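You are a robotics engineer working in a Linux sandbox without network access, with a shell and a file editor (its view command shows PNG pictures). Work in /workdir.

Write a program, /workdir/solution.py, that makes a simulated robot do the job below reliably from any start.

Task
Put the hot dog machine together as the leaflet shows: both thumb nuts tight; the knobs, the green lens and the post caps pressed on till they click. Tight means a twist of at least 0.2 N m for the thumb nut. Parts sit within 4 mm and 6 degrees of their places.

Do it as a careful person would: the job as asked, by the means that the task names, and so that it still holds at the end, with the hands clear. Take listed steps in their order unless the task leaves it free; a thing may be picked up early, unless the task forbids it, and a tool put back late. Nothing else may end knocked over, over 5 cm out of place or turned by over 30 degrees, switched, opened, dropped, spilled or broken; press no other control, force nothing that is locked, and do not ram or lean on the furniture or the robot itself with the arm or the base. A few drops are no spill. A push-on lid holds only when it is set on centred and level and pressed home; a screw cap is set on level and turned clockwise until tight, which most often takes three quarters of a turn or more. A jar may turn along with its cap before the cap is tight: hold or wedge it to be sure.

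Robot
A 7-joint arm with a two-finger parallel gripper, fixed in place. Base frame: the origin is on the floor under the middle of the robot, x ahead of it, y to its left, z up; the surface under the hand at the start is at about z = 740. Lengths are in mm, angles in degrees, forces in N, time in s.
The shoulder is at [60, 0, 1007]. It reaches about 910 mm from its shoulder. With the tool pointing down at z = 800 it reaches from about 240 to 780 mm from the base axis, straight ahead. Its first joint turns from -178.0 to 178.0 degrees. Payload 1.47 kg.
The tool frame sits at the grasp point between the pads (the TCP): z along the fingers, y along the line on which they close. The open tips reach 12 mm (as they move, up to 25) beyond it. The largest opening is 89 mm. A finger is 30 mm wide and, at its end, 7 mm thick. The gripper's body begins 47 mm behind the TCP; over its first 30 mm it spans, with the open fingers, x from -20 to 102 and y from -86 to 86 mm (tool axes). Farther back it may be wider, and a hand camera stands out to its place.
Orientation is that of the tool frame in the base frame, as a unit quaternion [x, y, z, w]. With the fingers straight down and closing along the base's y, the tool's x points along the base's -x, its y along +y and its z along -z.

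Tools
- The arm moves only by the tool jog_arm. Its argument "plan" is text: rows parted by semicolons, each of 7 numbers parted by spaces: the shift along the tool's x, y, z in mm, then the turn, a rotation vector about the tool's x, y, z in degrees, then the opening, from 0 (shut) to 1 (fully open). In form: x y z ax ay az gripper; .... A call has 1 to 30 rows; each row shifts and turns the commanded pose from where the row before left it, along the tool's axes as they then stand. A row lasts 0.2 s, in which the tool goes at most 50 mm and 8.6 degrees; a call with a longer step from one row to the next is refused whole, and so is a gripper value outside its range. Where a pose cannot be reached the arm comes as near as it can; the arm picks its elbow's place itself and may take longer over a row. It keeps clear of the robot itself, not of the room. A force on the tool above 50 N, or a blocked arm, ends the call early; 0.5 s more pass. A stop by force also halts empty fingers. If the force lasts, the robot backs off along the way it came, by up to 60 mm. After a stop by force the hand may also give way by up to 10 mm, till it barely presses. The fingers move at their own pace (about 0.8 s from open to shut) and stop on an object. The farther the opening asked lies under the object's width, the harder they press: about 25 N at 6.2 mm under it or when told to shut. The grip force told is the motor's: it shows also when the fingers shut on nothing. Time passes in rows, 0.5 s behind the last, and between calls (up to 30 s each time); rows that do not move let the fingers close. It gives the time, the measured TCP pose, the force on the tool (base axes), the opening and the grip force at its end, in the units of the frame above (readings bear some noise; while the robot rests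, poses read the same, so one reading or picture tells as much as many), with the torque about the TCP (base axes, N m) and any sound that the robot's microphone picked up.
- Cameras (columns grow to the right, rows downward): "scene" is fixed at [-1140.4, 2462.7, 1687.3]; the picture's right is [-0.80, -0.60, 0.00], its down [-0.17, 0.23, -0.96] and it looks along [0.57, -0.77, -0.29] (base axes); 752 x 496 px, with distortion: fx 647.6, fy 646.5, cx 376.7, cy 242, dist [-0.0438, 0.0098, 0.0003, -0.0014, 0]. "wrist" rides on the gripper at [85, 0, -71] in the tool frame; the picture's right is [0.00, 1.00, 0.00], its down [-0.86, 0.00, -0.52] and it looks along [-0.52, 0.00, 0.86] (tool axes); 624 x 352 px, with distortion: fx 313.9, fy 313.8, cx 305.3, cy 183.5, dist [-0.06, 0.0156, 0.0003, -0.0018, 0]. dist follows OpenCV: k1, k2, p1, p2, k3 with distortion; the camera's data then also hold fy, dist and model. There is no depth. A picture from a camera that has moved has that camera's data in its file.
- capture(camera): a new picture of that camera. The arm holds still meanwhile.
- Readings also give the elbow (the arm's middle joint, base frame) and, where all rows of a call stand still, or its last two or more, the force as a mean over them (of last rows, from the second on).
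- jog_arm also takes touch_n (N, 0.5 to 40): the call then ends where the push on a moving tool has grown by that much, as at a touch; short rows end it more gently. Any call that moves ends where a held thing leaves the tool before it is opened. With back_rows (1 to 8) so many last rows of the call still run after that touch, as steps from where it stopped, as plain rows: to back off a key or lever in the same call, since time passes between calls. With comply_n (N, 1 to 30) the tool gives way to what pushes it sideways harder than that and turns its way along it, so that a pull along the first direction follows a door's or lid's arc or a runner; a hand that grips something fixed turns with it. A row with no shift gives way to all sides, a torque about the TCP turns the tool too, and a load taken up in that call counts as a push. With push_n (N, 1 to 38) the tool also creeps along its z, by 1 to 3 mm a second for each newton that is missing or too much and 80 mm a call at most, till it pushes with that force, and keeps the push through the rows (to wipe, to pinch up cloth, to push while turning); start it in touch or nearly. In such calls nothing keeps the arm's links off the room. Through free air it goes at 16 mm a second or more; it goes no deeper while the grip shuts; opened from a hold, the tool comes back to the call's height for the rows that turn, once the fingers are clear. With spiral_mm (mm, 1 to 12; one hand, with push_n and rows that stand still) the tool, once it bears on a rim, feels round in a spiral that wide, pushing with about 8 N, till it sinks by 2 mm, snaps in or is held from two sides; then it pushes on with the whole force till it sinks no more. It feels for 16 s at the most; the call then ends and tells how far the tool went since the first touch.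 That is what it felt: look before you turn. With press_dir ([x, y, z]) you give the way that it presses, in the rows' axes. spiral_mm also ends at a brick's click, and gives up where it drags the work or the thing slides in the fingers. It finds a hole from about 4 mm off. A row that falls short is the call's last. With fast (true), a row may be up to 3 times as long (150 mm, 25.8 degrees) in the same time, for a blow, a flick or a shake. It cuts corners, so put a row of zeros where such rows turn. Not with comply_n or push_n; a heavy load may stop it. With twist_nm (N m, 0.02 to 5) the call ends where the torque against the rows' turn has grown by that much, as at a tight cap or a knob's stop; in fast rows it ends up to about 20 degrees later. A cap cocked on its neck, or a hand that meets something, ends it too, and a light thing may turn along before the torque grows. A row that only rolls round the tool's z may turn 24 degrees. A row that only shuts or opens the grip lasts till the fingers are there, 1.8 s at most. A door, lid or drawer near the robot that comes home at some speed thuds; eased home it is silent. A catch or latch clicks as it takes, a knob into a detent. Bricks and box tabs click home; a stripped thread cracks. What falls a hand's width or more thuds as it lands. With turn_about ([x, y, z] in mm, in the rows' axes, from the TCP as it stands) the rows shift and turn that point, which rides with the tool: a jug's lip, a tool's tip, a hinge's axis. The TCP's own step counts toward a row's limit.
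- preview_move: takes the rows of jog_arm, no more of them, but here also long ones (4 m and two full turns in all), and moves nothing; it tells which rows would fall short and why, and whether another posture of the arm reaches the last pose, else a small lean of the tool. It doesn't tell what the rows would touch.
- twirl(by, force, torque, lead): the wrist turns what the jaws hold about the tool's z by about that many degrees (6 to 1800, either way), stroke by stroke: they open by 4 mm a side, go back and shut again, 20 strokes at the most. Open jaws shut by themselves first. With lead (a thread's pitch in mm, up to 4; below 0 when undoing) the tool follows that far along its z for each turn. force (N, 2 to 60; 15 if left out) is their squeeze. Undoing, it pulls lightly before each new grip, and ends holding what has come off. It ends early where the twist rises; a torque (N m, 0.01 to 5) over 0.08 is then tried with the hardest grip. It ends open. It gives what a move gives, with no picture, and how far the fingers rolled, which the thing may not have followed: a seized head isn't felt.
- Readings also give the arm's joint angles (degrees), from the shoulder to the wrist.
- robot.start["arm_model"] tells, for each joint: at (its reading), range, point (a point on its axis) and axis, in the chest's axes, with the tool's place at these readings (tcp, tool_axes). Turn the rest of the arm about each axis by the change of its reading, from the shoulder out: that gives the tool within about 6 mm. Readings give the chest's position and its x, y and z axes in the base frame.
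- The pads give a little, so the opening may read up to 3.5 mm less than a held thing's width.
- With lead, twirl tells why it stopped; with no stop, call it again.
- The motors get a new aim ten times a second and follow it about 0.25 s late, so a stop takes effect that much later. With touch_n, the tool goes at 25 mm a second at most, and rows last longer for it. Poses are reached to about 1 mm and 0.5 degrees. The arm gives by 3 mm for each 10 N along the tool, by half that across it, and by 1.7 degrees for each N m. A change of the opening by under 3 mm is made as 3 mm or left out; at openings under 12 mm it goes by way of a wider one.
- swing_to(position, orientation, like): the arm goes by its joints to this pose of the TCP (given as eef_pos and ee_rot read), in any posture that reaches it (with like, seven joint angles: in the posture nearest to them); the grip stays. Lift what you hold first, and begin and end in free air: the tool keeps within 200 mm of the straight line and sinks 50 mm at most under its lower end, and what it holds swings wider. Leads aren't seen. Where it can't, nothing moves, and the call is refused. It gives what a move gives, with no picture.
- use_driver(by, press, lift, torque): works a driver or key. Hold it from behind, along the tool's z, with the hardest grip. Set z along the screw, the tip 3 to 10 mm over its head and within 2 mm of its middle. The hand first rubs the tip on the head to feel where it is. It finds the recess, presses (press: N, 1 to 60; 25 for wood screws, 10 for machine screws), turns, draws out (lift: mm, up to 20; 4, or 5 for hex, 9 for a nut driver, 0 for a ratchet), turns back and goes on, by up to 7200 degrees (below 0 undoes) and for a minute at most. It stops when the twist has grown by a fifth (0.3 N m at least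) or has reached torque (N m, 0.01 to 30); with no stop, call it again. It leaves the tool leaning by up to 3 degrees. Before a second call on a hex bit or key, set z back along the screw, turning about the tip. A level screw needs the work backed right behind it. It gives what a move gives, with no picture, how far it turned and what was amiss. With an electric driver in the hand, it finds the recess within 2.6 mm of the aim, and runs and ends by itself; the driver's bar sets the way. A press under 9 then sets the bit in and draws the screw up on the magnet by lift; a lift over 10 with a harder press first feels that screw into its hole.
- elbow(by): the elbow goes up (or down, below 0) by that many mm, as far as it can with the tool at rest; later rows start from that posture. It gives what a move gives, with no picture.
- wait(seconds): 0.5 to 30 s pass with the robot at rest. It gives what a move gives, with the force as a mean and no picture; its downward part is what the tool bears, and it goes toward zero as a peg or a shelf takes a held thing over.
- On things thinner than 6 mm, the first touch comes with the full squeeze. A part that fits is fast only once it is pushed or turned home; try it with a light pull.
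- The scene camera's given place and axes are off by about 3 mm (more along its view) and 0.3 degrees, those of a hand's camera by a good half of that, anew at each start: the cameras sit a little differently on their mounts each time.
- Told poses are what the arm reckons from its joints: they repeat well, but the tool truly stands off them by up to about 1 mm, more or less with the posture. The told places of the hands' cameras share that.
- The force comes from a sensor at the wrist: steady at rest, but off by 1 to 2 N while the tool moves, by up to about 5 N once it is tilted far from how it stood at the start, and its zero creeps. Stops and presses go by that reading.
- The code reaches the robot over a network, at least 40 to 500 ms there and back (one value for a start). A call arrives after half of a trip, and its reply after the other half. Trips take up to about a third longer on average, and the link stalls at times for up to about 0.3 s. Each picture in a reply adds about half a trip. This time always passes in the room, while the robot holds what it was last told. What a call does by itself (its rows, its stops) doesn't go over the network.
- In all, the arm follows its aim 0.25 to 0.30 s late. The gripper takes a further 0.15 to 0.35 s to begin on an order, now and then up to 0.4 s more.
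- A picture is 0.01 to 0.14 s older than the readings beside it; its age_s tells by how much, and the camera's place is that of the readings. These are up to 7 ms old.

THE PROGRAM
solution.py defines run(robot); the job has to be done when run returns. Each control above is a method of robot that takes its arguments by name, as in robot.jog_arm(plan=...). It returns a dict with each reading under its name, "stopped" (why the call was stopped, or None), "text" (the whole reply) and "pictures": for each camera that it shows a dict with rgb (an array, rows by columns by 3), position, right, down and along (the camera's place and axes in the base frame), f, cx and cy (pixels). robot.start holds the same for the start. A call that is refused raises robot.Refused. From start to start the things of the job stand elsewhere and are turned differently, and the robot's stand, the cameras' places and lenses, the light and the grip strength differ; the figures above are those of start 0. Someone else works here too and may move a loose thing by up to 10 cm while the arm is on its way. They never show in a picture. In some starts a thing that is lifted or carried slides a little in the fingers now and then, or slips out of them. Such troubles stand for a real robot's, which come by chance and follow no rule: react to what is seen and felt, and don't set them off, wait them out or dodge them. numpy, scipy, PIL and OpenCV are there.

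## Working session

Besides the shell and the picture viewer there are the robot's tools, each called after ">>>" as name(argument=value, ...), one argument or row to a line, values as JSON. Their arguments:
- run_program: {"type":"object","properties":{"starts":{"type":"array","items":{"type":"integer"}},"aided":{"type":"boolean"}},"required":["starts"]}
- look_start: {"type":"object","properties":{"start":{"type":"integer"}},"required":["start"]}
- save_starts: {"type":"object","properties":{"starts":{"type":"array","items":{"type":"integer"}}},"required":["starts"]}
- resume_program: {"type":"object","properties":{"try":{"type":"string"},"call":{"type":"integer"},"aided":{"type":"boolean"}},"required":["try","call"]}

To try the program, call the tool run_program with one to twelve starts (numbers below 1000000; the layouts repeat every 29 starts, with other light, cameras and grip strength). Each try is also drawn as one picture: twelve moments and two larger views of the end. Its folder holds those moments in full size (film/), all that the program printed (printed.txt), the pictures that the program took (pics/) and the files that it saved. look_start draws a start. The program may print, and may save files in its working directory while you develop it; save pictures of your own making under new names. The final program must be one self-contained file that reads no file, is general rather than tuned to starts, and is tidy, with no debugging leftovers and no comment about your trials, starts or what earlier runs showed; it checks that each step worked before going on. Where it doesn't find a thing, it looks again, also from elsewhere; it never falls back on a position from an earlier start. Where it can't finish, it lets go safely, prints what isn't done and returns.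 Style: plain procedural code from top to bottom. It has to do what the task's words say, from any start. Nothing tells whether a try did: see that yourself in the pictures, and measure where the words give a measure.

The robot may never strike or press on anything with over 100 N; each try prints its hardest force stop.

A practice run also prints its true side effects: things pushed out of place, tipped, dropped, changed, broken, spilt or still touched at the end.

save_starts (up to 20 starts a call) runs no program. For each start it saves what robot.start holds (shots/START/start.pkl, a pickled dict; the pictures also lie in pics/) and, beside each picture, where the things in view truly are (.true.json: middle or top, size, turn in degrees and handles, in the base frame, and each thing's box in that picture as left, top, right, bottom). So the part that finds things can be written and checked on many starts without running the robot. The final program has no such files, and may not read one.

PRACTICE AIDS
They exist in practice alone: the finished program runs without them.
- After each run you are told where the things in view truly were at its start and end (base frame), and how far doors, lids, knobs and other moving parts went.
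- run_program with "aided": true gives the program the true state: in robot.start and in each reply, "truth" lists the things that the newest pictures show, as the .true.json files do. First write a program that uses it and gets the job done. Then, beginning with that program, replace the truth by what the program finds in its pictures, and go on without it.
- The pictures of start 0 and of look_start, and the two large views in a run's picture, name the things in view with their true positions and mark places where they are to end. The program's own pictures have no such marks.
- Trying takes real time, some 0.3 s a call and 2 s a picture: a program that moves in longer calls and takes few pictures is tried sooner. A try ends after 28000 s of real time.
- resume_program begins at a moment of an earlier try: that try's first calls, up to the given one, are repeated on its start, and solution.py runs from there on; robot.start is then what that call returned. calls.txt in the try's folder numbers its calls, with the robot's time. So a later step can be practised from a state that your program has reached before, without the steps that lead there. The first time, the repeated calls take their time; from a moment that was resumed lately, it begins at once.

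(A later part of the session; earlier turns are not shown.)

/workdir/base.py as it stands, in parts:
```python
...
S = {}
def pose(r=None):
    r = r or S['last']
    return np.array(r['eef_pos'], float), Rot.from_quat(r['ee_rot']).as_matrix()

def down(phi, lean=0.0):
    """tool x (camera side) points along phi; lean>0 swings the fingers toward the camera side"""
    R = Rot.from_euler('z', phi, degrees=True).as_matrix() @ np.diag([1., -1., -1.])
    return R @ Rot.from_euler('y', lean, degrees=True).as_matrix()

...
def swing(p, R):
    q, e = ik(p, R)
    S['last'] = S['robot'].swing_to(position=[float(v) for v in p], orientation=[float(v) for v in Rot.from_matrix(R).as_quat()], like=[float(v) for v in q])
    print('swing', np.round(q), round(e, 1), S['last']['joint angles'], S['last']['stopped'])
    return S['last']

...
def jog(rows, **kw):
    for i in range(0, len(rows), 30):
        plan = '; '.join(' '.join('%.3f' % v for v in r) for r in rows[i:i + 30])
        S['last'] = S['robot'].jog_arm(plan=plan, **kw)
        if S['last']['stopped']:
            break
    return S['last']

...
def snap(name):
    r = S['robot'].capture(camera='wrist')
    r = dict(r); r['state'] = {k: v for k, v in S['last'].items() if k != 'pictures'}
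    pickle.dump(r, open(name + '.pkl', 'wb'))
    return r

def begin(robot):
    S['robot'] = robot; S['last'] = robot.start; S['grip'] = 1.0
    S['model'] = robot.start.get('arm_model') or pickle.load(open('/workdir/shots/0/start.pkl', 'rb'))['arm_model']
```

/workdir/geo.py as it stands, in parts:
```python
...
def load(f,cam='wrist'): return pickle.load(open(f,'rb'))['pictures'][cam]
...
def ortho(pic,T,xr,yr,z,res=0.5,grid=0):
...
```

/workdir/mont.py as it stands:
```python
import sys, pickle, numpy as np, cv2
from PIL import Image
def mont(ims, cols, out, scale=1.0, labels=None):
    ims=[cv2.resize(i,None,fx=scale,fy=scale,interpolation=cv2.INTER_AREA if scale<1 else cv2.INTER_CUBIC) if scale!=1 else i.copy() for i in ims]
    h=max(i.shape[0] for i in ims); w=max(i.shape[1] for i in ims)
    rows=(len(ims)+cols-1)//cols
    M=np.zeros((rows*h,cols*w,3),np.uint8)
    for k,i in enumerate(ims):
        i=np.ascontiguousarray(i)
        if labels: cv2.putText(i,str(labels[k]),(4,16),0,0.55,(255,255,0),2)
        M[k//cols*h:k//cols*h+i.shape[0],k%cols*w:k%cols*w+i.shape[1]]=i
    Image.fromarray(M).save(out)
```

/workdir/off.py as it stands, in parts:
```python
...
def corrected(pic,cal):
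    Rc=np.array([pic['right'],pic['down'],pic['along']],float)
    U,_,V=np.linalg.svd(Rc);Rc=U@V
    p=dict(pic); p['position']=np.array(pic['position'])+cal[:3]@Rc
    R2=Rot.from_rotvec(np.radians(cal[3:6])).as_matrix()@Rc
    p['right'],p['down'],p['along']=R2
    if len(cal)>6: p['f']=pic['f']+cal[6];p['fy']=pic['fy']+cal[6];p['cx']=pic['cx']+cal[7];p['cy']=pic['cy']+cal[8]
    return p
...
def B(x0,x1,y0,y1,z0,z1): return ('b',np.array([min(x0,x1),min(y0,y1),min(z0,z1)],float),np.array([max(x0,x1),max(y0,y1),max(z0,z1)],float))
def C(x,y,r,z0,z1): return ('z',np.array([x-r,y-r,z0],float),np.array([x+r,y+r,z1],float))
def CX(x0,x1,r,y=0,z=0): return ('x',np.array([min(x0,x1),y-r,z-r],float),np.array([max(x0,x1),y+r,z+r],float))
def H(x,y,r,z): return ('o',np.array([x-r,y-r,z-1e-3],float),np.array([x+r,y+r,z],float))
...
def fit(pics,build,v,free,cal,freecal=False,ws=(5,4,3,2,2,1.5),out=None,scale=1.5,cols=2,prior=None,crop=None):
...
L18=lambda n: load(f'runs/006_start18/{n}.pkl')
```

View /workdir/tmp/a.png

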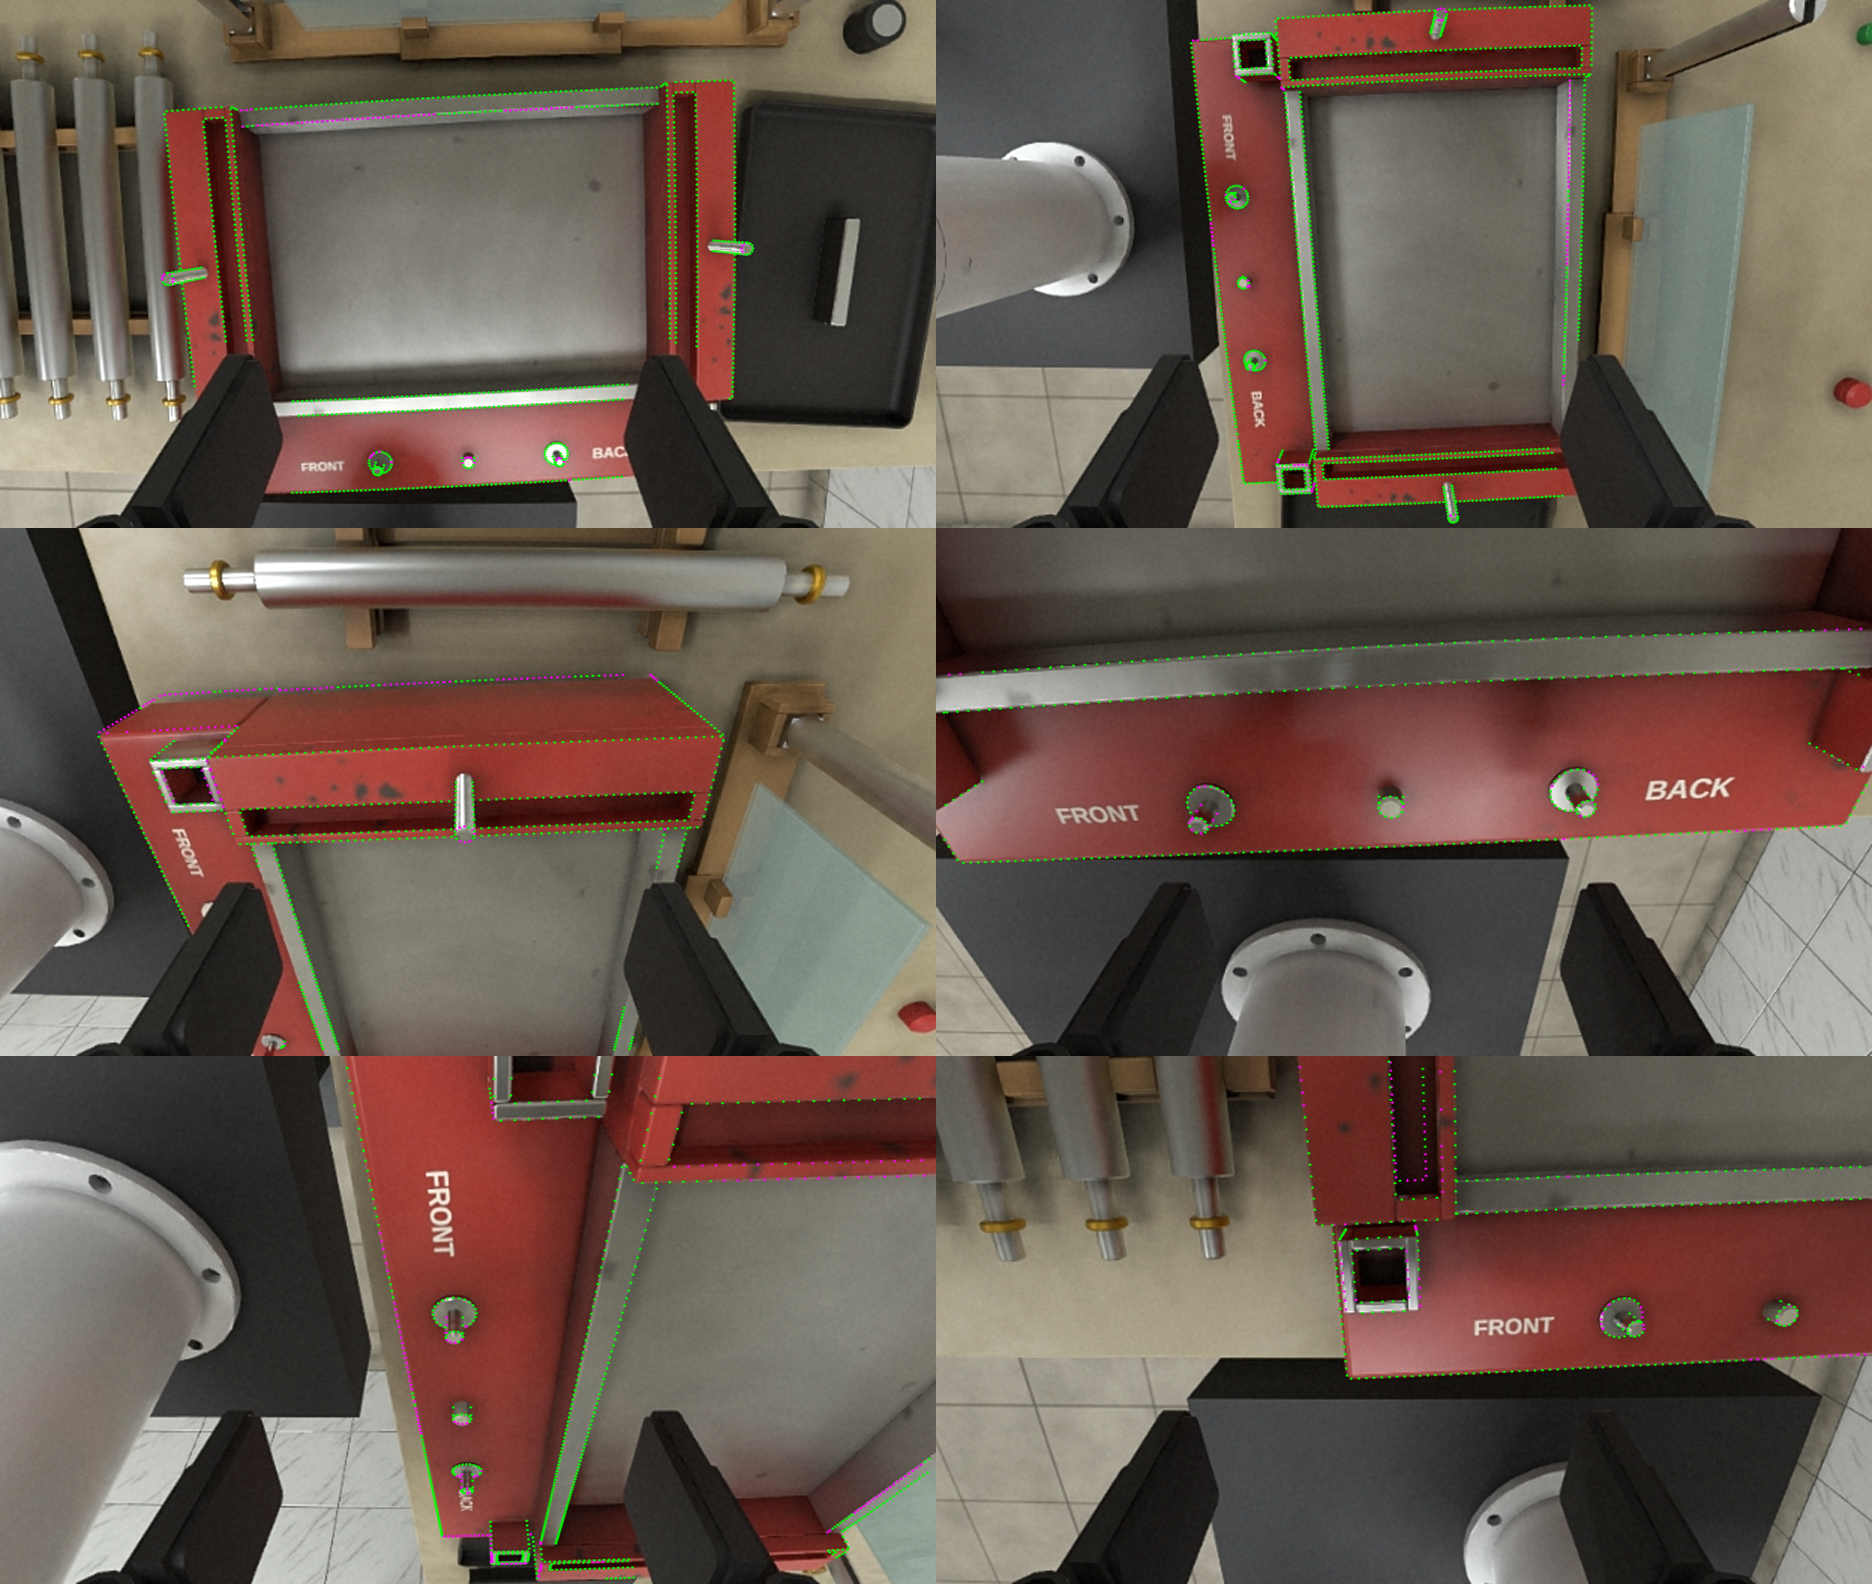

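```bash
cd /workdir; cat > t3.py <<'E'
from off import *
from PIL import Image
_,cal=pickle.load(open('tmp/mach.pkl','rb'))
outs=[]
def go(name,pics,build,v,fixed=(),first=('x','y','yaw'),scale=2):
    pics=[L18(n) for n in pics]; print(name)
    v,_=fit(pics,build,v,list(first),cal,ws=(6,4,3))
    v,_=fit(pics,build,v,[k for k in v if k not in fixed],cal,ws=(4,3,2,2,1.5),out=f'tmp/f_{name}.png',crop=True,scale=scale,cols=len(pics))
    return v
go('cover',['cov0','cov2','cov3'],lambda g:[B(g['x0'],g['x1'],-g['hl'],g['hl'],0,g['h']),B(g['x1'],g['x2'],-g['hl'],g['hl'],g['h']-g['t'],g['h']),H(0,0,g['r'],g['h'])],dict(x=306,y=-567,yaw=105,x0=-12,x1=9,x2=30,hl=95,h=23,t=3,r=4))
def strip(g):
    pr=[B(-g['w'],g['w'],-g['hl'],g['hl'],0,g['hn'])];e=[-g['hl']]
    for k in range(-2,3): e+=[k*g['p']-g['n'],k*g['p']+g['n']]
    e+=[g['hl']]
    return pr+[B(-g['w'],g['w'],e[2*i],e[2*i+1],g['hn'],g['h']) for i in range(6)]
go('strip',['strip0','strip1'],strip,dict(x=302,y=420,yaw=88,w=6,hl=88,hn=17,h=28,p=36,n=6))
go('roller',['mach7','roll0','roll1'],lambda g:[CX(-g['l'],g['l'],g['r']),CX(-g['L'],g['L'],g['rs']),CX(g['a'],g['b'],g['rr']),CX(-g['a'],-g['b'],g['rr'])],dict(x=385,y=181,z=764,yaw=0,l=110,r=12,L=141,rs=5,a=124,b=128,rr=8))
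go('tray',['tray0','tray1','mach11'],lambda g:[B(-g['a'],g['a'],-g['b'],g['b'],0,g['h']),B(-g['c'],g['c'],-g['d'],g['d'],g['h'],g['H'])],dict(x=353,y=-320,yaw=-4,a=121,b=81,h=14,c=35,d=5,H=26))
cyl=lambda g:[C(0,0,g['r'],0,g['h1']),C(0,0,g['r2'],g['h1'],g['h'])]
go('knob',['small0','tray0','post0','post1','tray1'],cyl,dict(x=532,y=-345,yaw=0,r=17,h1=15,r2=11,h=20),fixed=('yaw',),first=('x','y'),scale=3)
go('cap',['small0','pane0','nut1'],cyl,dict(x=607,y=-370,yaw=0,r=14,h1=14,r2=11,h=17),fixed=('yaw',),first=('x','y'),scale=3)
go('nut',['nut1','cov3'],lambda g:[C(0,0,g['r'],0,g['h']),H(0,0,g['r2'],g['h'])],dict(x=564,y=-499,yaw=0,r=13,r2=3.5,h=14),fixed=('yaw',),first=('x','y'),scale=3)
go('lens',['lens0','mach13'],cyl,dict(x=711,y=143,yaw=0,r=9,h1=10,r2=6,h=14),fixed=('yaw',),first=('x','y'),scale=3)
ims=[np.array(Image.open(f'tmp/f_{n}.png')) for n in ['cover','strip','roller','tray','knob','cap','nut','lens']]
Wd=1900;rows=[]
for i in ims:
    if i.shape[1]>Wd: i=cv2.resize(i,None,fx=Wd/i.shape[1],fy=Wd/i.shape[1],interpolation=cv2.INTER_AREA)
    rows.append(np.pad(i,((0,0),(0,Wd-i.shape[1]),(0,0))))
Image.fromarray(np.vstack(rows[:5])).save('tmp/a.png');Image.fromarray(np.vstack(rows[5:])[:,:1000]).save('tmp/b.png')
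E
time python3 t3.py
```

```text
cover
rms 0.394 med 0.294 {'x': 306.27, 'y': -566.07, 'yaw': 105.2} cal [ 1.51 -0.16 -0.67  0.05  0.05  0.16]
rms 0.225 med 0.207 {'x': 305.85, 'y': -564.13, 'yaw': 105.24, 'x0': -13.82, 'x1': 8.52, 'x2': 27.85, 'hl': 94.69, 'h': 23.35, 't': 3.44, 'r': 3.76} cal [ 1.51 -0.16 -0.67  0.05  0.05  0.16]
strip
rms 0.593 med 0.576 {'x': 301.04, 'y': 419.96, 'yaw': 88.22} cal [ 1.51 -0.16 -0.67  0.05  0.05  0.16]
rms 0.318 med 0.316 {'x': 301.1, 'y': 420.08, 'yaw': 88.1, 'w': 5.56, 'hl': 87.8, 'hn': 15.91, 'h': 28.03, 'p': 36.1, 'n': 5.82} cal [ 1.51 -0.16 -0.67  0.05  0.05  0.16]
roller
rms 0.51 med 0.393 {'x': 384.25, 'y': 181.37, 'yaw': 0.03} cal [ 1.51 -0.16 -0.67  0.05  0.05  0.16]
rms 0.301 med 0.248 {'x': 384.76, 'y': 181.17, 'z': 763.71, 'yaw': 0.07, 'l': 107.32, 'r': 12.09, 'L': 140.7, 'rs': 4.43, 'a': 125.08, 'b': 127.8, 'rr': 7.79} cal [ 1.51 -0.16 -0.67  0.05  0.05  0.16]
tray
rms 0.693 med 0.697 {'x': 351.34, 'y': -318.36, 'yaw': -3.81} cal [ 1.51 -0.16 -0.67  0.05  0.05  0.16]
rms 0.301 med 0.3 {'x': 351.51, 'y': -319.03, 'yaw': -3.81, 'a': 118.88, 'b': 80.34, 'h': 18.74, 'c': 37.84, 'd': 5.64, 'H': 25.97} cal [ 1.51 -0.16 -0.67  0.05  0.05  0.16]
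knob
rms 0.698 med 0.75 {'x': 534.25, 'y': -341.69} cal [ 1.51 -0.16 -0.67  0.05  0.05  0.16]
rms 0.327 med 0.353 {'x': 534.14, 'y': -341.87, 'r': 16.46, 'h1': 14.06, 'r2': 10.94, 'h': 20.76} cal [ 1.51 -0.16 -0.67  0.05  0.05  0.16]
cap
rms 0.946 med 0.971 {'x': 607.31, 'y': -369.73} cal [ 1.51 -0.16 -0.67  0.05  0.05  0.16]
rms 0.363 med 0.452 {'x': 608.35, 'y': -368.69, 'r': 12.55, 'h1': 13.47, 'r2': 12.24, 'h': 15.85} cal [ 1.51 -0.16 -0.67  0.05  0.05  0.16]
nut
rms 0.603 med 0.499 {'x': 565.15, 'y': -497.66} cal [ 1.51 -0.16 -0.67  0.05  0.05  0.16]
rms 0.272 med 0.243 {'x': 563.85, 'y': -497.83, 'r': 12.52, 'r2': 3.9, 'h': 14.87} cal [ 1.51 -0.16 -0.67  0.05  0.05  0.16]
lens
rms 0.785 med 0.858 {'x': 712.38, 'y': 147.96} cal [ 1.51 -0.16 -0.67  0.05  0.05  0.16]
rms 0.292 med 0.294 {'x': 714.3, 'y': 150.2, 'r': 7.73, 'h1': 7.46, 'r2': 6.91, 'h': 12.66} cal [ 1.51 -0.16 -0.67  0.05  0.05  0.16]
real	0m4.554s
user	0m6.275s
sys	0m0.127s
```

View /workdir/tmp/a.png

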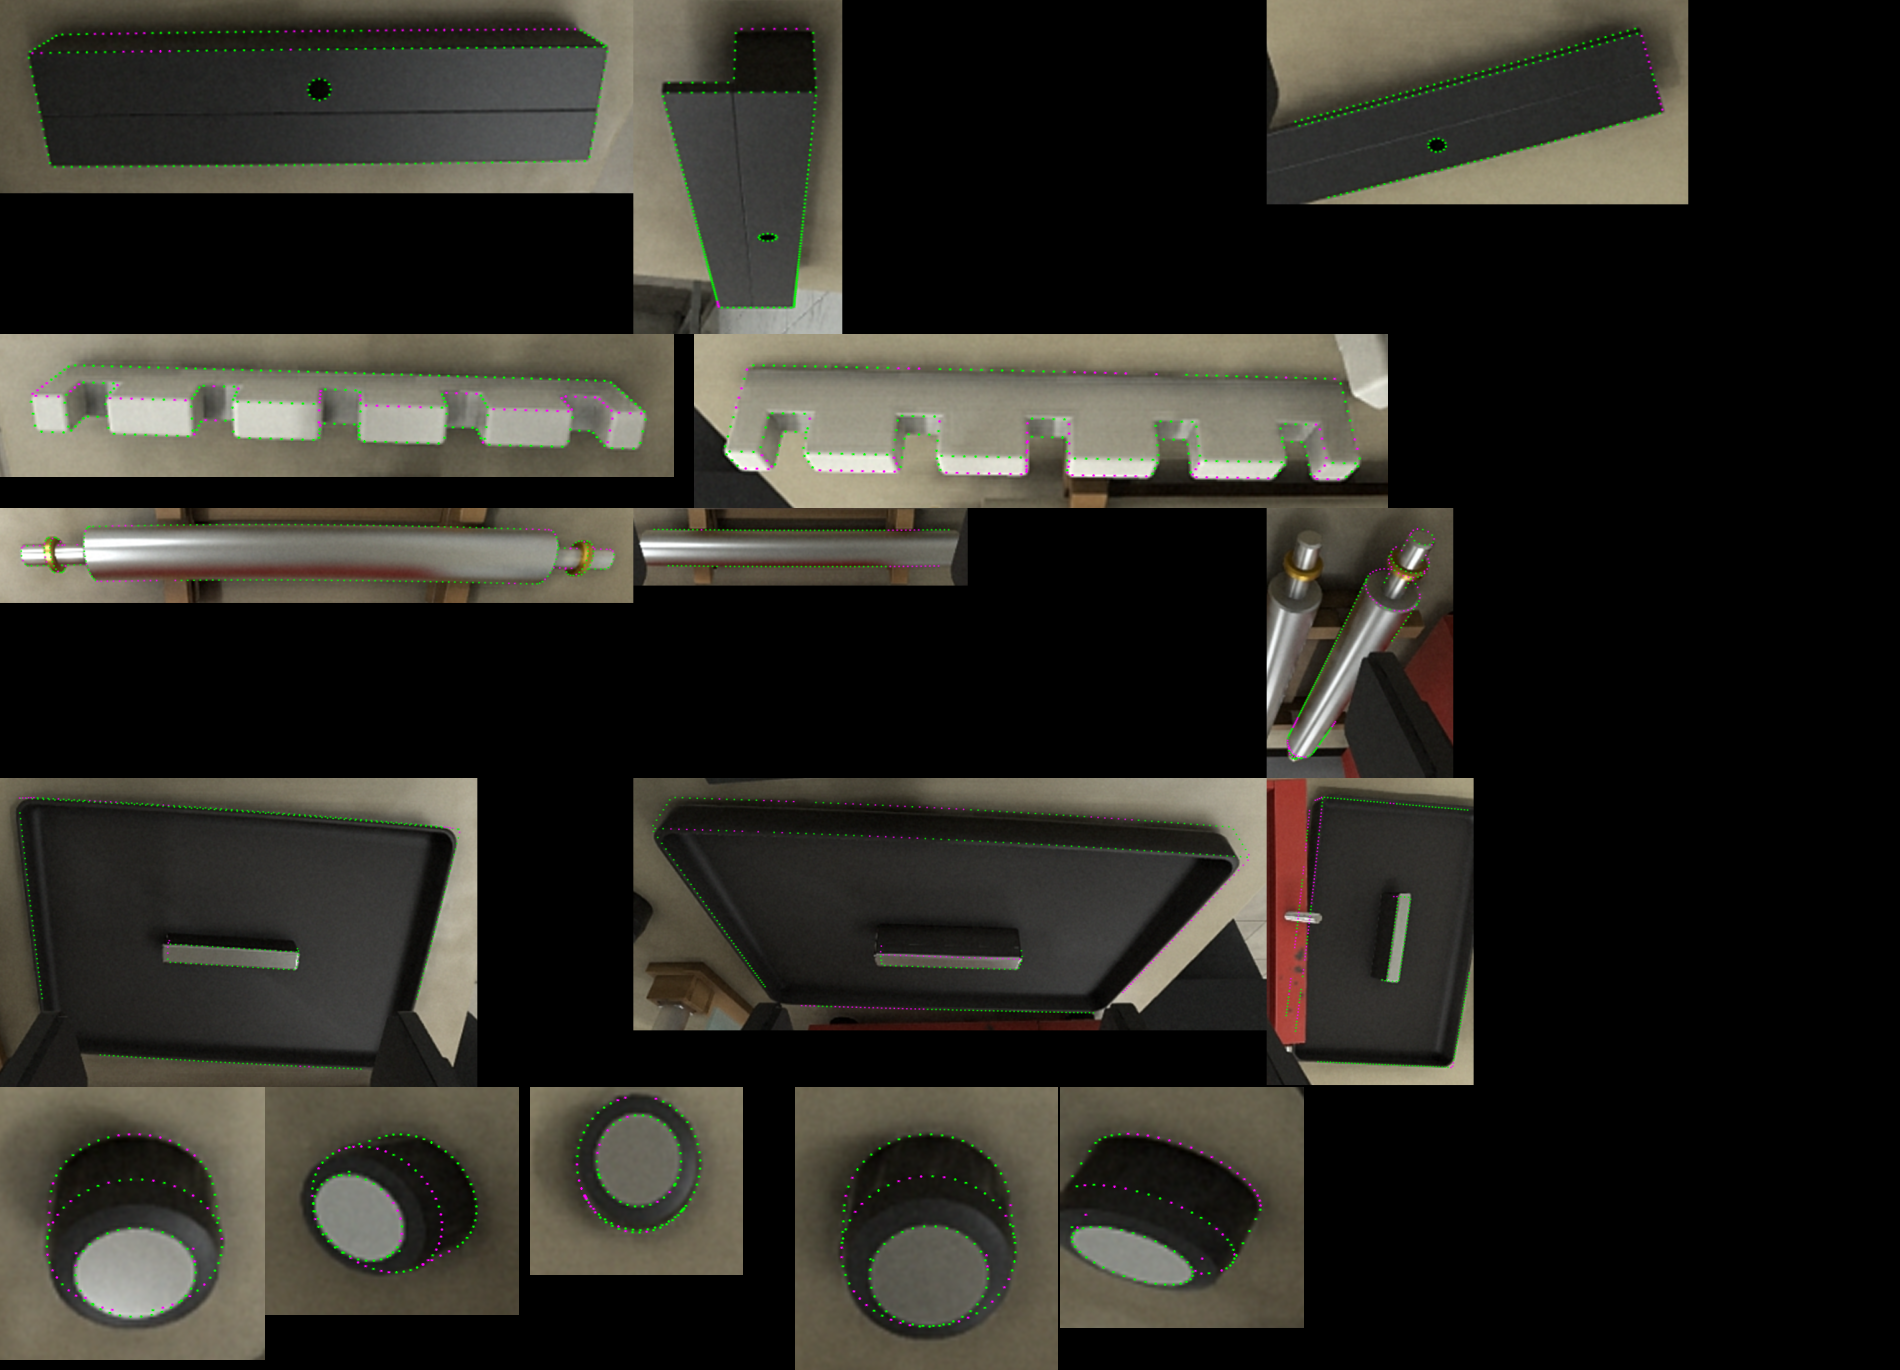

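```bash
cd /workdir; cat > body.py <<'E'

def snap2(name):
    r = dict(S['robot'].capture(camera='scene')); r['state'] = {k: v for k, v in S['last'].items() if k != 'pictures'}
    pickle.dump(r, open(name + '.pkl', 'wb'))

def run(robot):
    begin(robot)
    t0 = time.time()
    for k, phi in enumerate((-50, 40, -140)):
        swing([400, -400, 1010], down(phi))
        snap2(f'hand{k}')
    swing([560, -420, 1010], down(-50))
    for g in (1.0, 0.8, 0.6, 0.5, 0.4, 0.3, 0.2, 0.1, 0.0):
        r = jog([[0, 0, 0, 0, 0, 0, g]]); print(g, r['time_s'], r['opening'], r['grasp_force'], r['eef_pos'], r['ee_rot'])
        snap(f'open{int(g*10)}')
    swing([400, -400, 1010], down(-50)); snap2('hand3')
    swing([400, -400, 1010], down(40)); snap2('hand4')
    print('---')
    for d in ([0,0,0],[0.3,0,0],[0.3,0,0],[0.3,0,0],[0,0.5,0],[0,0.5,0],[0,0,0.5],[0,0,0.5],[40,0,0],[0,0,0],[-40,0,0],[0,0,0],[0,0,40],[0,0,-40],[0,0,0]):
        p0, R0 = pose()
        r = jog([d + [0, 0, 0, 0]]); p1, R1 = pose()
        print(d, r['time_s'], np.round(R0.T @ (p1 - p0), 2), np.round(p1, 1), r['ee_rot'], r['joint angles'])
    r = robot.wait(seconds=1); print(r['text'])
    print(robot.preview_move(plan='400 0 0 0 0 0 0; 400 0 0 0 0 0 0')['text'])
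    print(time.time() - t0)
E
cat base.py body.py > solution.py
```

```text
(no output)
```

>>> run_program(
  starts=[18],
)

```text
start 18: the program ran to its end; ended at 56 s after 46 calls; force stops 0; side effects: none; picture: runs/007_start18/film.png
truly, at the start (base frame, mm): hot dog machine middle [336.0, -35.0, 800.0], turned -87.0 degrees; grease tray middle [353.0, -320.0, 753.0], turned -4.0 degrees; steel roller middle [385.0, 357.0, 764.0], turned 0.0 degrees; steel roller middle [385.0, 315.0, 764.0], turned 0.0 degrees; steel roller middle [385.0, 271.0, 764.0], turned 0.0 degrees; steel roller middle [385.0, 225.0, 764.0], turned 0.0 degrees; steel roller middle [385.0, 181.0, 764.0], turned 0.0 degrees; bearing strip middle [302.0, 420.0, 754.0], turned 88.0 degrees; bearing cover middle [336.0, -455.0, 751.0], turned -87.0 degrees; guard post middle [530.0, 114.0, 823.0], turned 92.0 degrees; bearing strip middle [426.0, 528.0, 754.0], turned 145.0 degrees; bearing cover middle [304.0, -558.0, 751.0], turned -75.0 degrees; guard post middle [540.0, -260.0, 823.0], turned -88.0 degrees; guard pane middle [538.0, -73.0, 804.0], turned -88.0 degrees; thumb nut middle [564.0, -499.0, 747.0], turned -108.0 degrees; heat knob middle [555.0, -618.0, 750.0], turned -151.0 degrees
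truly, at the end (base frame, mm): hot dog machine middle [336.0, -35.0, 800.0], turned -87.0 degrees; grease tray middle [353.0, -320.0, 753.0], turned -4.0 degrees; steel roller middle [385.0, 357.0, 764.0], turned 0.0 degrees; steel roller middle [385.0, 315.0, 764.0], turned 0.0 degrees; steel roller middle [385.0, 271.0, 764.0], turned 0.0 degrees; steel roller middle [385.0, 225.0, 764.0], turned 0.0 degrees; steel roller middle [385.0, 181.0, 764.0], turned 0.0 degrees; bearing strip middle [302.0, 420.0, 754.0], turned 88.0 degrees; bearing cover middle [336.0, -455.0, 751.0], turned -87.0 degrees; guard post middle [530.0, 114.0, 823.0], turned 92.0 degrees; bearing strip middle [426.0, 528.0, 754.0], turned 145.0 degrees; bearing cover middle [304.0, -558.0, 751.0], turned -75.0 degrees; guard post middle [540.0, -260.0, 823.0], turned -88.0 degrees; guard pane middle [538.0, -73.0, 804.0], turned -88.0 degrees; thumb nut middle [564.0, -499.0, 747.0], turned -108.0 degrees; heat knob middle [555.0, -618.0, 750.0], turned -151.0 degrees
98.7, -0.3, 71.9, -89.4] None
---
[0, 0, 0] 37.8 [ 0.  -0.   0.1] [ 400.3 -400.1 1009.9] [0.94, 0.341, 0.0, 0.002] [-50.6, 9.2, 1.1, 98.7, -0.3, 71.9, -89.3]
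[0.3, 0, 0] 38.8 [0. 0. 0.] [ 400.3 -400.1 1009.9] [0.94, 0.341, 0.0, 0.002] [-50.6, 9.2, 1.1, 98.7, -0.3, 71.9, -89.3]
[0.3, 0, 0] 39.8 [0. 0. 0.] [ 400.3 -400.1 1009.9] [0.94, 0.341, 0.0, 0.002] [-50.6, 9.2, 1.1, 98.7, -0.3, 71.9, -89.3]
[0.3, 0, 0] 40.9 [ 1.31  0.31 -0.2 ] [ 401.5 -399.5 1010.1] [0.94, 0.341, 0.0, 0.002] [-50.5, 9.2, 1.2, 98.7, -0.4, 71.9, -89.2]
[0, 0.5, 0] 41.9 [-0.22 -0.05  0.  ] [ 401.3 -399.6 1010.1] [0.94, 0.341, 0.0, 0.002] [-50.5, 9.2, 1.2, 98.7, -0.4, 71.9, -89.2]
[0, 0.5, 0] 42.9 [0. 0. 0.] [ 401.3 -399.6 1010.1] [0.94, 0.341, 0.0, 0.002] [-50.5, 9.2, 1.2, 98.7, -0.4, 71.9, -89.2]
[0, 0, 0.5] 43.9 [0. 0. 0.] [ 401.3 -399.6 1010.1] [0.94, 0.341, 0.0, 0.002] [-50.5, 9.2, 1.2, 98.7, -0.4, 71.9, -89.2]
[0, 0, 0.5] 44.9 [-0.11  1.07  1.2 ] [ 401.9 -400.5 1008.9] [0.94, 0.341, 0.0, 0.002] [-50.5, 9.4, 1.2, 98.5, -0.4, 71.8, -89.2]
[40, 0, 0] 46.0 [39.01 -1.15 -0.16] [ 431.1 -374.6 1009. ] [0.94, 0.34, -0.001, 0.002] [-47.7, 9.6, 2.8, 98.3, -0.7, 71.9, -84.6]
[0, 0, 0] 47.0 [ 0.42 -0.04 -0.  ] [ 431.4 -374.3 1009. ] [0.94, 0.341, 0.0, 0.002] [-47.7, 9.6, 2.8, 98.3, -0.7, 71.9, -84.7]
[-40, 0, 0] 48.1 [-4.018e+01  5.000e-02 -4.000e-02] [ 400.6 -400.1 1009.1] [0.94, 0.341, 0.0, 0.002] [-50.3, 9.3, 0.8, 98.7, -0.3, 71.8, -89.3]
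[0, 0, 0] 49.2 [0.68 0.44 0.2 ] [ 401.4 -400.  1008.9] [0.94, 0.341, 0.0, 0.002] [-50.2, 9.3, 0.8, 98.7, -0.3, 71.8, -89.2]
[0, 0, 40] 51.0 [ 0.18 -0.3  39.  ] [ 401.4 -399.8  969.9] [0.94, 0.341, -0.001, 0.0] [-50.0, 10.6, 0.6, 103.4, -0.3, 66.0, -89.2]
[0, 0, -40] 52.8 [-2.00e-02  5.40e-01 -3.91e+01] [ 401.8 -400.2 1009. ] [0.94, 0.341, -0.001, 0.0] [-49.8, 9.6, 0.4, 98.3, -0.2, 72.1, -89.3]
[0, 0, 0] 53.8 [-0.08 -0.06  0.2 ] [ 401.7 -400.2 1008.8] [0.94, 0.341, -0.001, 0.0] [-49.8, 9.6, 0.4, 98.4, -0.2, 72.1, -89.3]
time_s: 55.6
eef_pos: [401.7, -400.2, 1008.8]
ee_rot: [0.94, 0.341, -0.001, 0.0]
contact_force: [0.2, -0.4, 0.0]
mean force: [0.21, -0.41, -0.08]
moment: [0.06, 0.02, -0.01]
opening: 0.0
grasp_force: 21.4
joint angles: [-49.8, 9.6, 0.4, 98.4, -0.2, 72.1, -89.3]
elbow: [125.0, -77.2, 1287.1]
chest position: [-0.1, 0.1, 1006.8]
chest axes: [[1.0, 0.0, 0.0], [0.0, 1.0, 0.0], [0.0, 0.0, 1.0]]
would fall short: row 2 (row 2: the arm is stretched; short by 380.0 mm and 0.0 degrees; no clear posture reaches the last pose from here)
23.55018377304077
```

```bash
cd /workdir; d=$(ls -d runs/*_start18 | tail -1); cat $d/printed.txt; python3 -c "
from geo import *
from mont import *
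L=lambda n,c='wrist': load(f'$d/{n}.pkl',c)['rgb']
mont([L(f'hand{k}','scene')[:400,150:600] for k in range(5)],3,'tmp/a.png',1.3)
mont([L(f'open{k}')[150:] for k in (10,8,6,5,4,3,2,1,0)],3,'tmp/b.png',1)
"
```

```text
swing [-50.   9.   0.  99.   0.  72.   0.] 0.0 [-49.9, 9.4, 0.3, 98.2, 0.0, 72.4, 0.5] None
swing [-50.   9.   0.  98.   0.  72. -90.] 0.0 [-53.7, 9.4, 4.5, 98.3, -0.8, 72.3, -89.2] None
swing [-50.   9.   0.  99.   0.  72.  90.] 0.0 [-46.5, 9.3, -3.5, 98.5, 0.7, 72.1, 89.5] None
swing [-40.  41.   0.  52.   0.  87.  10.] 0.0 [-41.8, 41.4, 3.6, 50.7, -2.5, 88.1, 11.0] None
1.0 16.0 88.9 0.0 [560.1, -420.7, 1010.0] [0.906, -0.424, -0.001, 0.001]
0.8 18.1 70.9 0.1 [560.1, -420.7, 1010.0] [0.906, -0.424, -0.001, 0.001]
0.6 20.1 52.9 0.0 [560.1, -420.7, 1010.0] [0.906, -0.424, -0.001, 0.001]
0.5 21.7 44.6 0.0 [560.1, -420.7, 1010.0] [0.906, -0.424, -0.001, 0.001]
0.4 23.6 36.0 0.0 [560.1, -420.7, 1010.0] [0.906, -0.424, -0.001, 0.001]
0.3 25.2 26.6 0.1 [560.1, -420.7, 1010.0] [0.906, -0.424, -0.001, 0.001]
0.2 27.1 18.0 0.0 [560.1, -420.7, 1010.0] [0.906, -0.424, -0.001, 0.001]
0.1 28.9 7.9 0.0 [560.1, -420.7, 1010.0] [0.906, -0.424, -0.001, 0.001]
0.0 30.8 0.0 21.6 [560.1, -420.7, 1010.0] [0.906, -0.424, -0.001, 0.001]
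swing [-50.   9.   0.  99.   0.  72.   0.] 0.0 [-46.6, 9.3, -3.3, 98.4, 0.5, 72.3, 0.2] None
swing [-50.   9.   0.  98.   0.  72. -90.] 0.0 [-50.6, 9.2, 1.2, 98.7, -0.3, 71.9, -89.4] None
---
[0, 0, 0] 37.8 [ 0.  -0.   0.1] [ 400.3 -400.1 1009.9] [0.94, 0.341, 0.0, 0.002] [-50.6, 9.2, 1.1, 98.7, -0.3, 71.9, -89.3]
[0.3, 0, 0] 38.8 [0. 0. 0.] [ 400.3 -400.1 1009.9] [0.94, 0.341, 0.0, 0.002] [-50.6, 9.2, 1.1, 98.7, -0.3, 71.9, -89.3]
[0.3, 0, 0] 39.8 [0. 0. 0.] [ 400.3 -400.1 1009.9] [0.94, 0.341, 0.0, 0.002] [-50.6, 9.2, 1.1, 98.7, -0.3, 71.9, -89.3]
[0.3, 0, 0] 40.9 [ 1.31  0.31 -0.2 ] [ 401.5 -399.5 1010.1] [0.94, 0.341, 0.0, 0.002] [-50.5, 9.2, 1.2, 98.7, -0.4, 71.9, -89.2]
[0, 0.5, 0] 41.9 [-0.22 -0.05  0.  ] [ 401.3 -399.6 1010.1] [0.94, 0.341, 0.0, 0.002] [-50.5, 9.2, 1.2, 98.7, -0.4, 71.9, -89.2]
[0, 0.5, 0] 42.9 [0. 0. 0.] [ 401.3 -399.6 1010.1] [0.94, 0.341, 0.0, 0.002] [-50.5, 9.2, 1.2, 98.7, -0.4, 71.9, -89.2]
[0, 0, 0.5] 43.9 [0. 0. 0.] [ 401.3 -399.6 1010.1] [0.94, 0.341, 0.0, 0.002] [-50.5, 9.2, 1.2, 98.7, -0.4, 71.9, -89.2]
[0, 0, 0.5] 44.9 [-0.11  1.07  1.2 ] [ 401.9 -400.5 1008.9] [0.94, 0.341, 0.0, 0.002] [-50.5, 9.4, 1.2, 98.5, -0.4, 71.8, -89.2]
[40, 0, 0] 46.0 [39.01 -1.15 -0.16] [ 431.1 -374.6 1009. ] [0.94, 0.34, -0.001, 0.002] [-47.7, 9.6, 2.8, 98.3, -0.7, 71.9, -84.6]
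[0, 0, 0] 47.0 [ 0.42 -0.04 -0.  ] [ 431.4 -374.3 1009. ] [0.94, 0.341, 0.0, 0.002] [-47.7, 9.6, 2.8, 98.3, -0.7, 71.9, -84.7]
[-40, 0, 0] 48.1 [-4.018e+01  5.000e-02 -4.000e-02] [ 400.6 -400.1 1009.1] [0.94, 0.341, 0.0, 0.002] [-50.3, 9.3, 0.8, 98.7, -0.3, 71.8, -89.3]
[0, 0, 0] 49.2 [0.68 0.44 0.2 ] [ 401.4 -400.  1008.9] [0.94, 0.341, 0.0, 0.002] [-50.2, 9.3, 0.8, 98.7, -0.3, 71.8, -89.2]
[0, 0, 40] 51.0 [ 0.18 -0.3  39.  ] [ 401.4 -399.8  969.9] [0.94, 0.341, -0.001, 0.0] [-50.0, 10.6, 0.6, 103.4, -0.3, 66.0, -89.2]
[0, 0, -40] 52.8 [-2.00e-02  5.40e-01 -3.91e+01] [ 401.8 -400.2 1009. ] [0.94, 0.341, -0.001, 0.0] [-49.8, 9.6, 0.4, 98.3, -0.2, 72.1, -89.3]
[0, 0, 0] 53.8 [-0.08 -0.06  0.2 ] [ 401.7 -400.2 1008.8] [0.94, 0.341, -0.001, 0.0] [-49.8, 9.6, 0.4, 98.4, -0.2, 72.1, -89.3]
time_s: 55.6
eef_pos: [401.7, -400.2, 1008.8]
ee_rot: [0.94, 0.341, -0.001, 0.0]
contact_force: [0.2, -0.4, 0.0]
mean force: [0.21, -0.41, -0.08]
moment: [0.06, 0.02, -0.01]
opening: 0.0
grasp_force: 21.4
joint angles: [-49.8, 9.6, 0.4, 98.4, -0.2, 72.1, -89.3]
elbow: [125.0, -77.2, 1287.1]
chest position: [-0.1, 0.1, 1006.8]
chest axes: [[1.0, 0.0, 0.0], [0.0, 1.0, 0.0], [0.0, 0.0, 1.0]]
would fall short: row 2 (row 2: the arm is stretched; short by 380.0 mm and 0.0 degrees; no clear posture reaches the last pose from here)
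23.55018377304077
```

View /workdir/tmp/a.png

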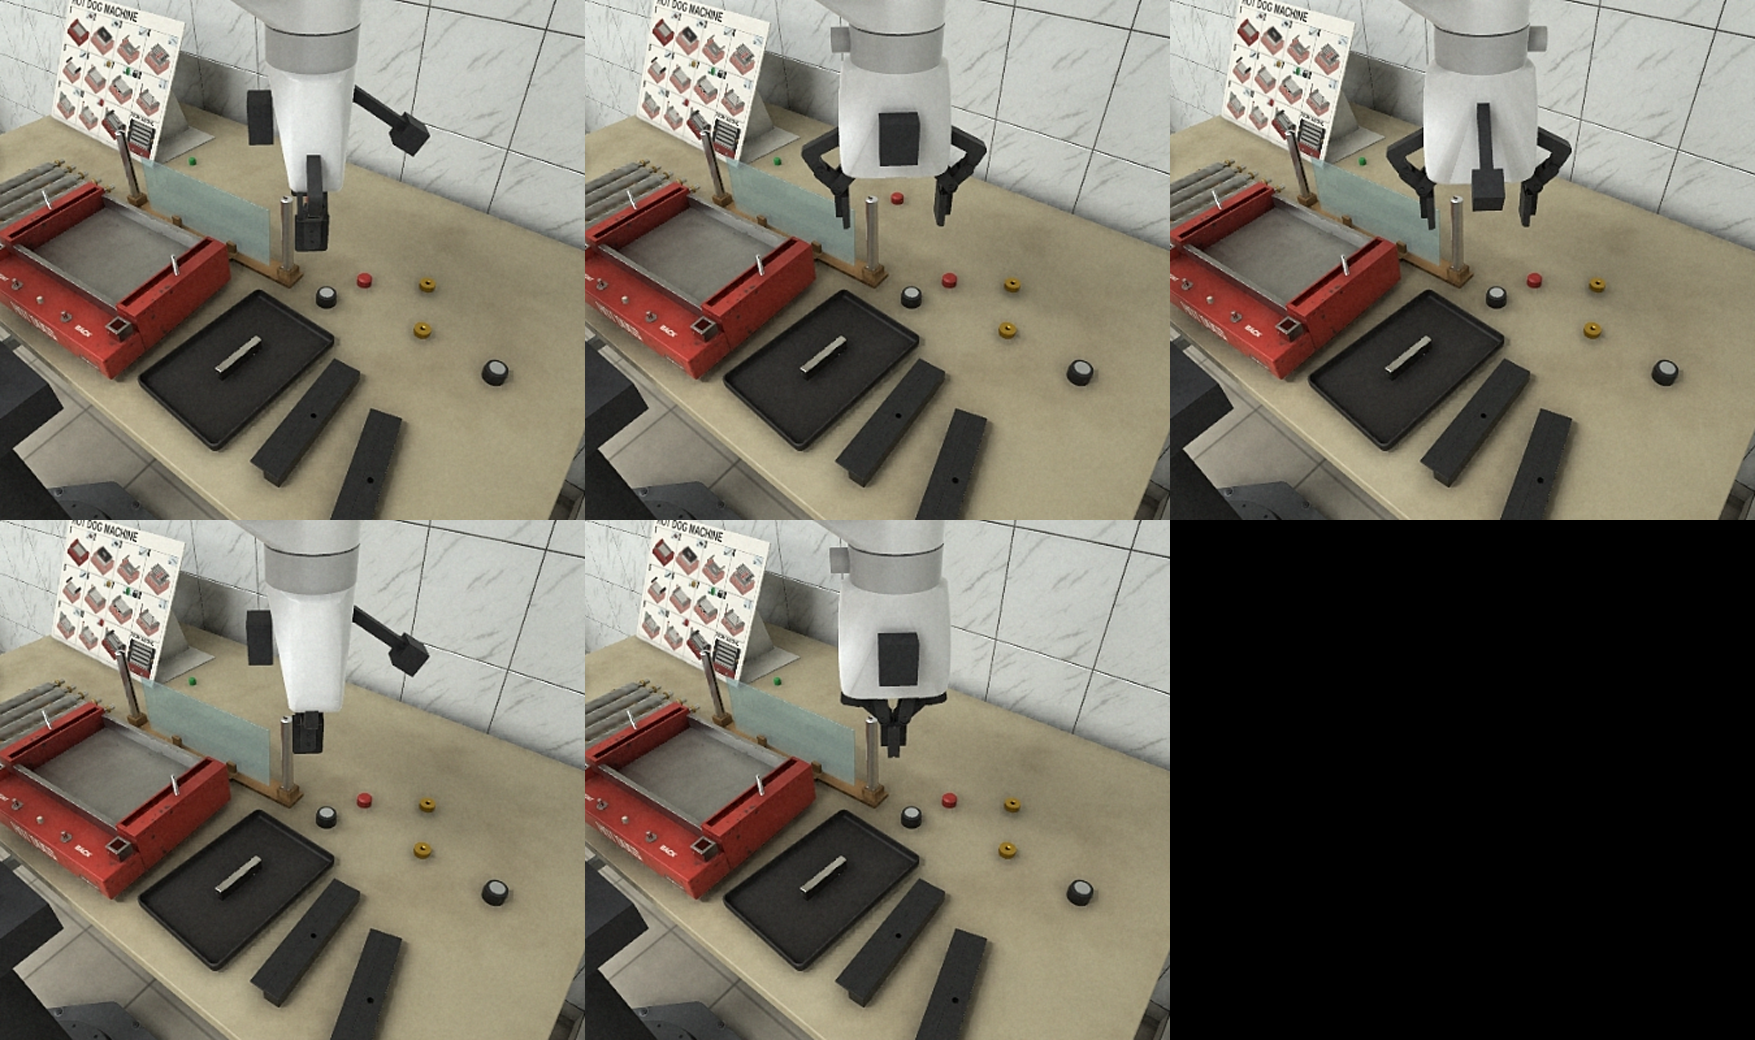

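View /workdir/tmp/b.png

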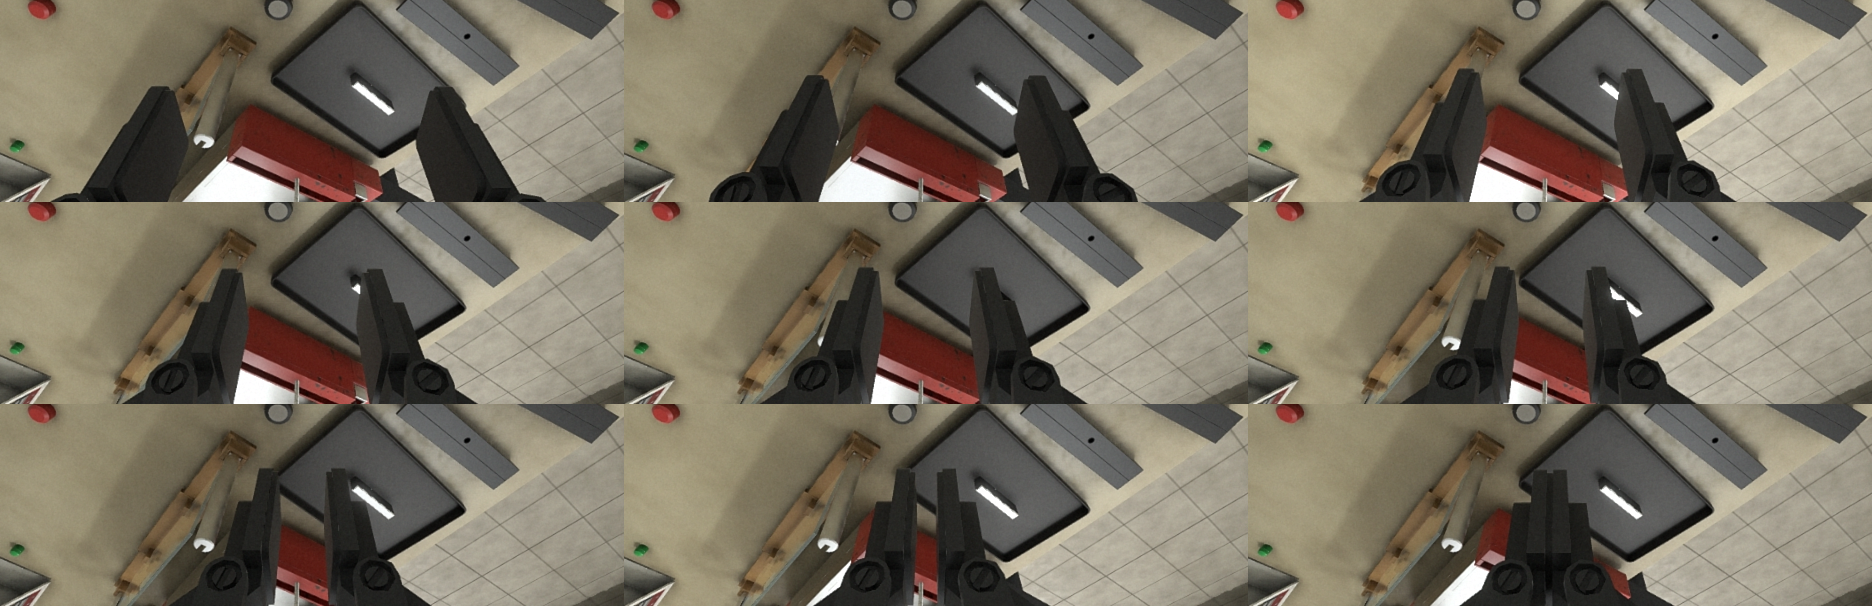

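```bash
cd /workdir; cat > t4.py <<'E'
from off import *
d='runs/007_start18'
ims=[]
for k,ax in ((0,0),(1,1),(4,1)):
    r=pickle.load(open(f'{d}/hand{k}.pkl','rb'));pic=r['pictures']['scene'];p=np.array(r['state']['eef_pos']);R=Rot.from_quat(r['state']['ee_rot']).as_matrix()
    T=np.eye(4);T[:3,0]=R[:,ax];T[:3,1]=-R[:,2];T[:3,2]=np.cross(T[:3,0],T[:3,1]);T[:3,3]=p
    im=ortho(pic,T,(-110,120),(-45,230),0,0.4,20); ims.append((255*(im/255.)**.7).astype(np.uint8))
mont(ims,3,'tmp/a.png')
_,cal=pickle.load(open('tmp/mach.pkl','rb'))
ims=[]
for g in (10,6,3,0):
    r=pickle.load(open(f'{d}/open{g}.pkl','rb'));pic=corrected(r['pictures']['wrist'],cal);p=np.array(r['state']['eef_pos']);R=Rot.from_quat(r['state']['ee_rot']).as_matrix()
    T=np.eye(4);T[:3,0]=R[:,1];T[:3,1]=R[:,2];T[:3,2]=R[:,0];T[:3,3]=p
    im=ortho(pic,T,(-65,65),(-30,35),15,0.15,10); ims.append((255*(im/255.)**.5).astype(np.uint8))
mont(ims,2,'tmp/b.png')
E
python3 t4.py
```

```text
(no output)
```

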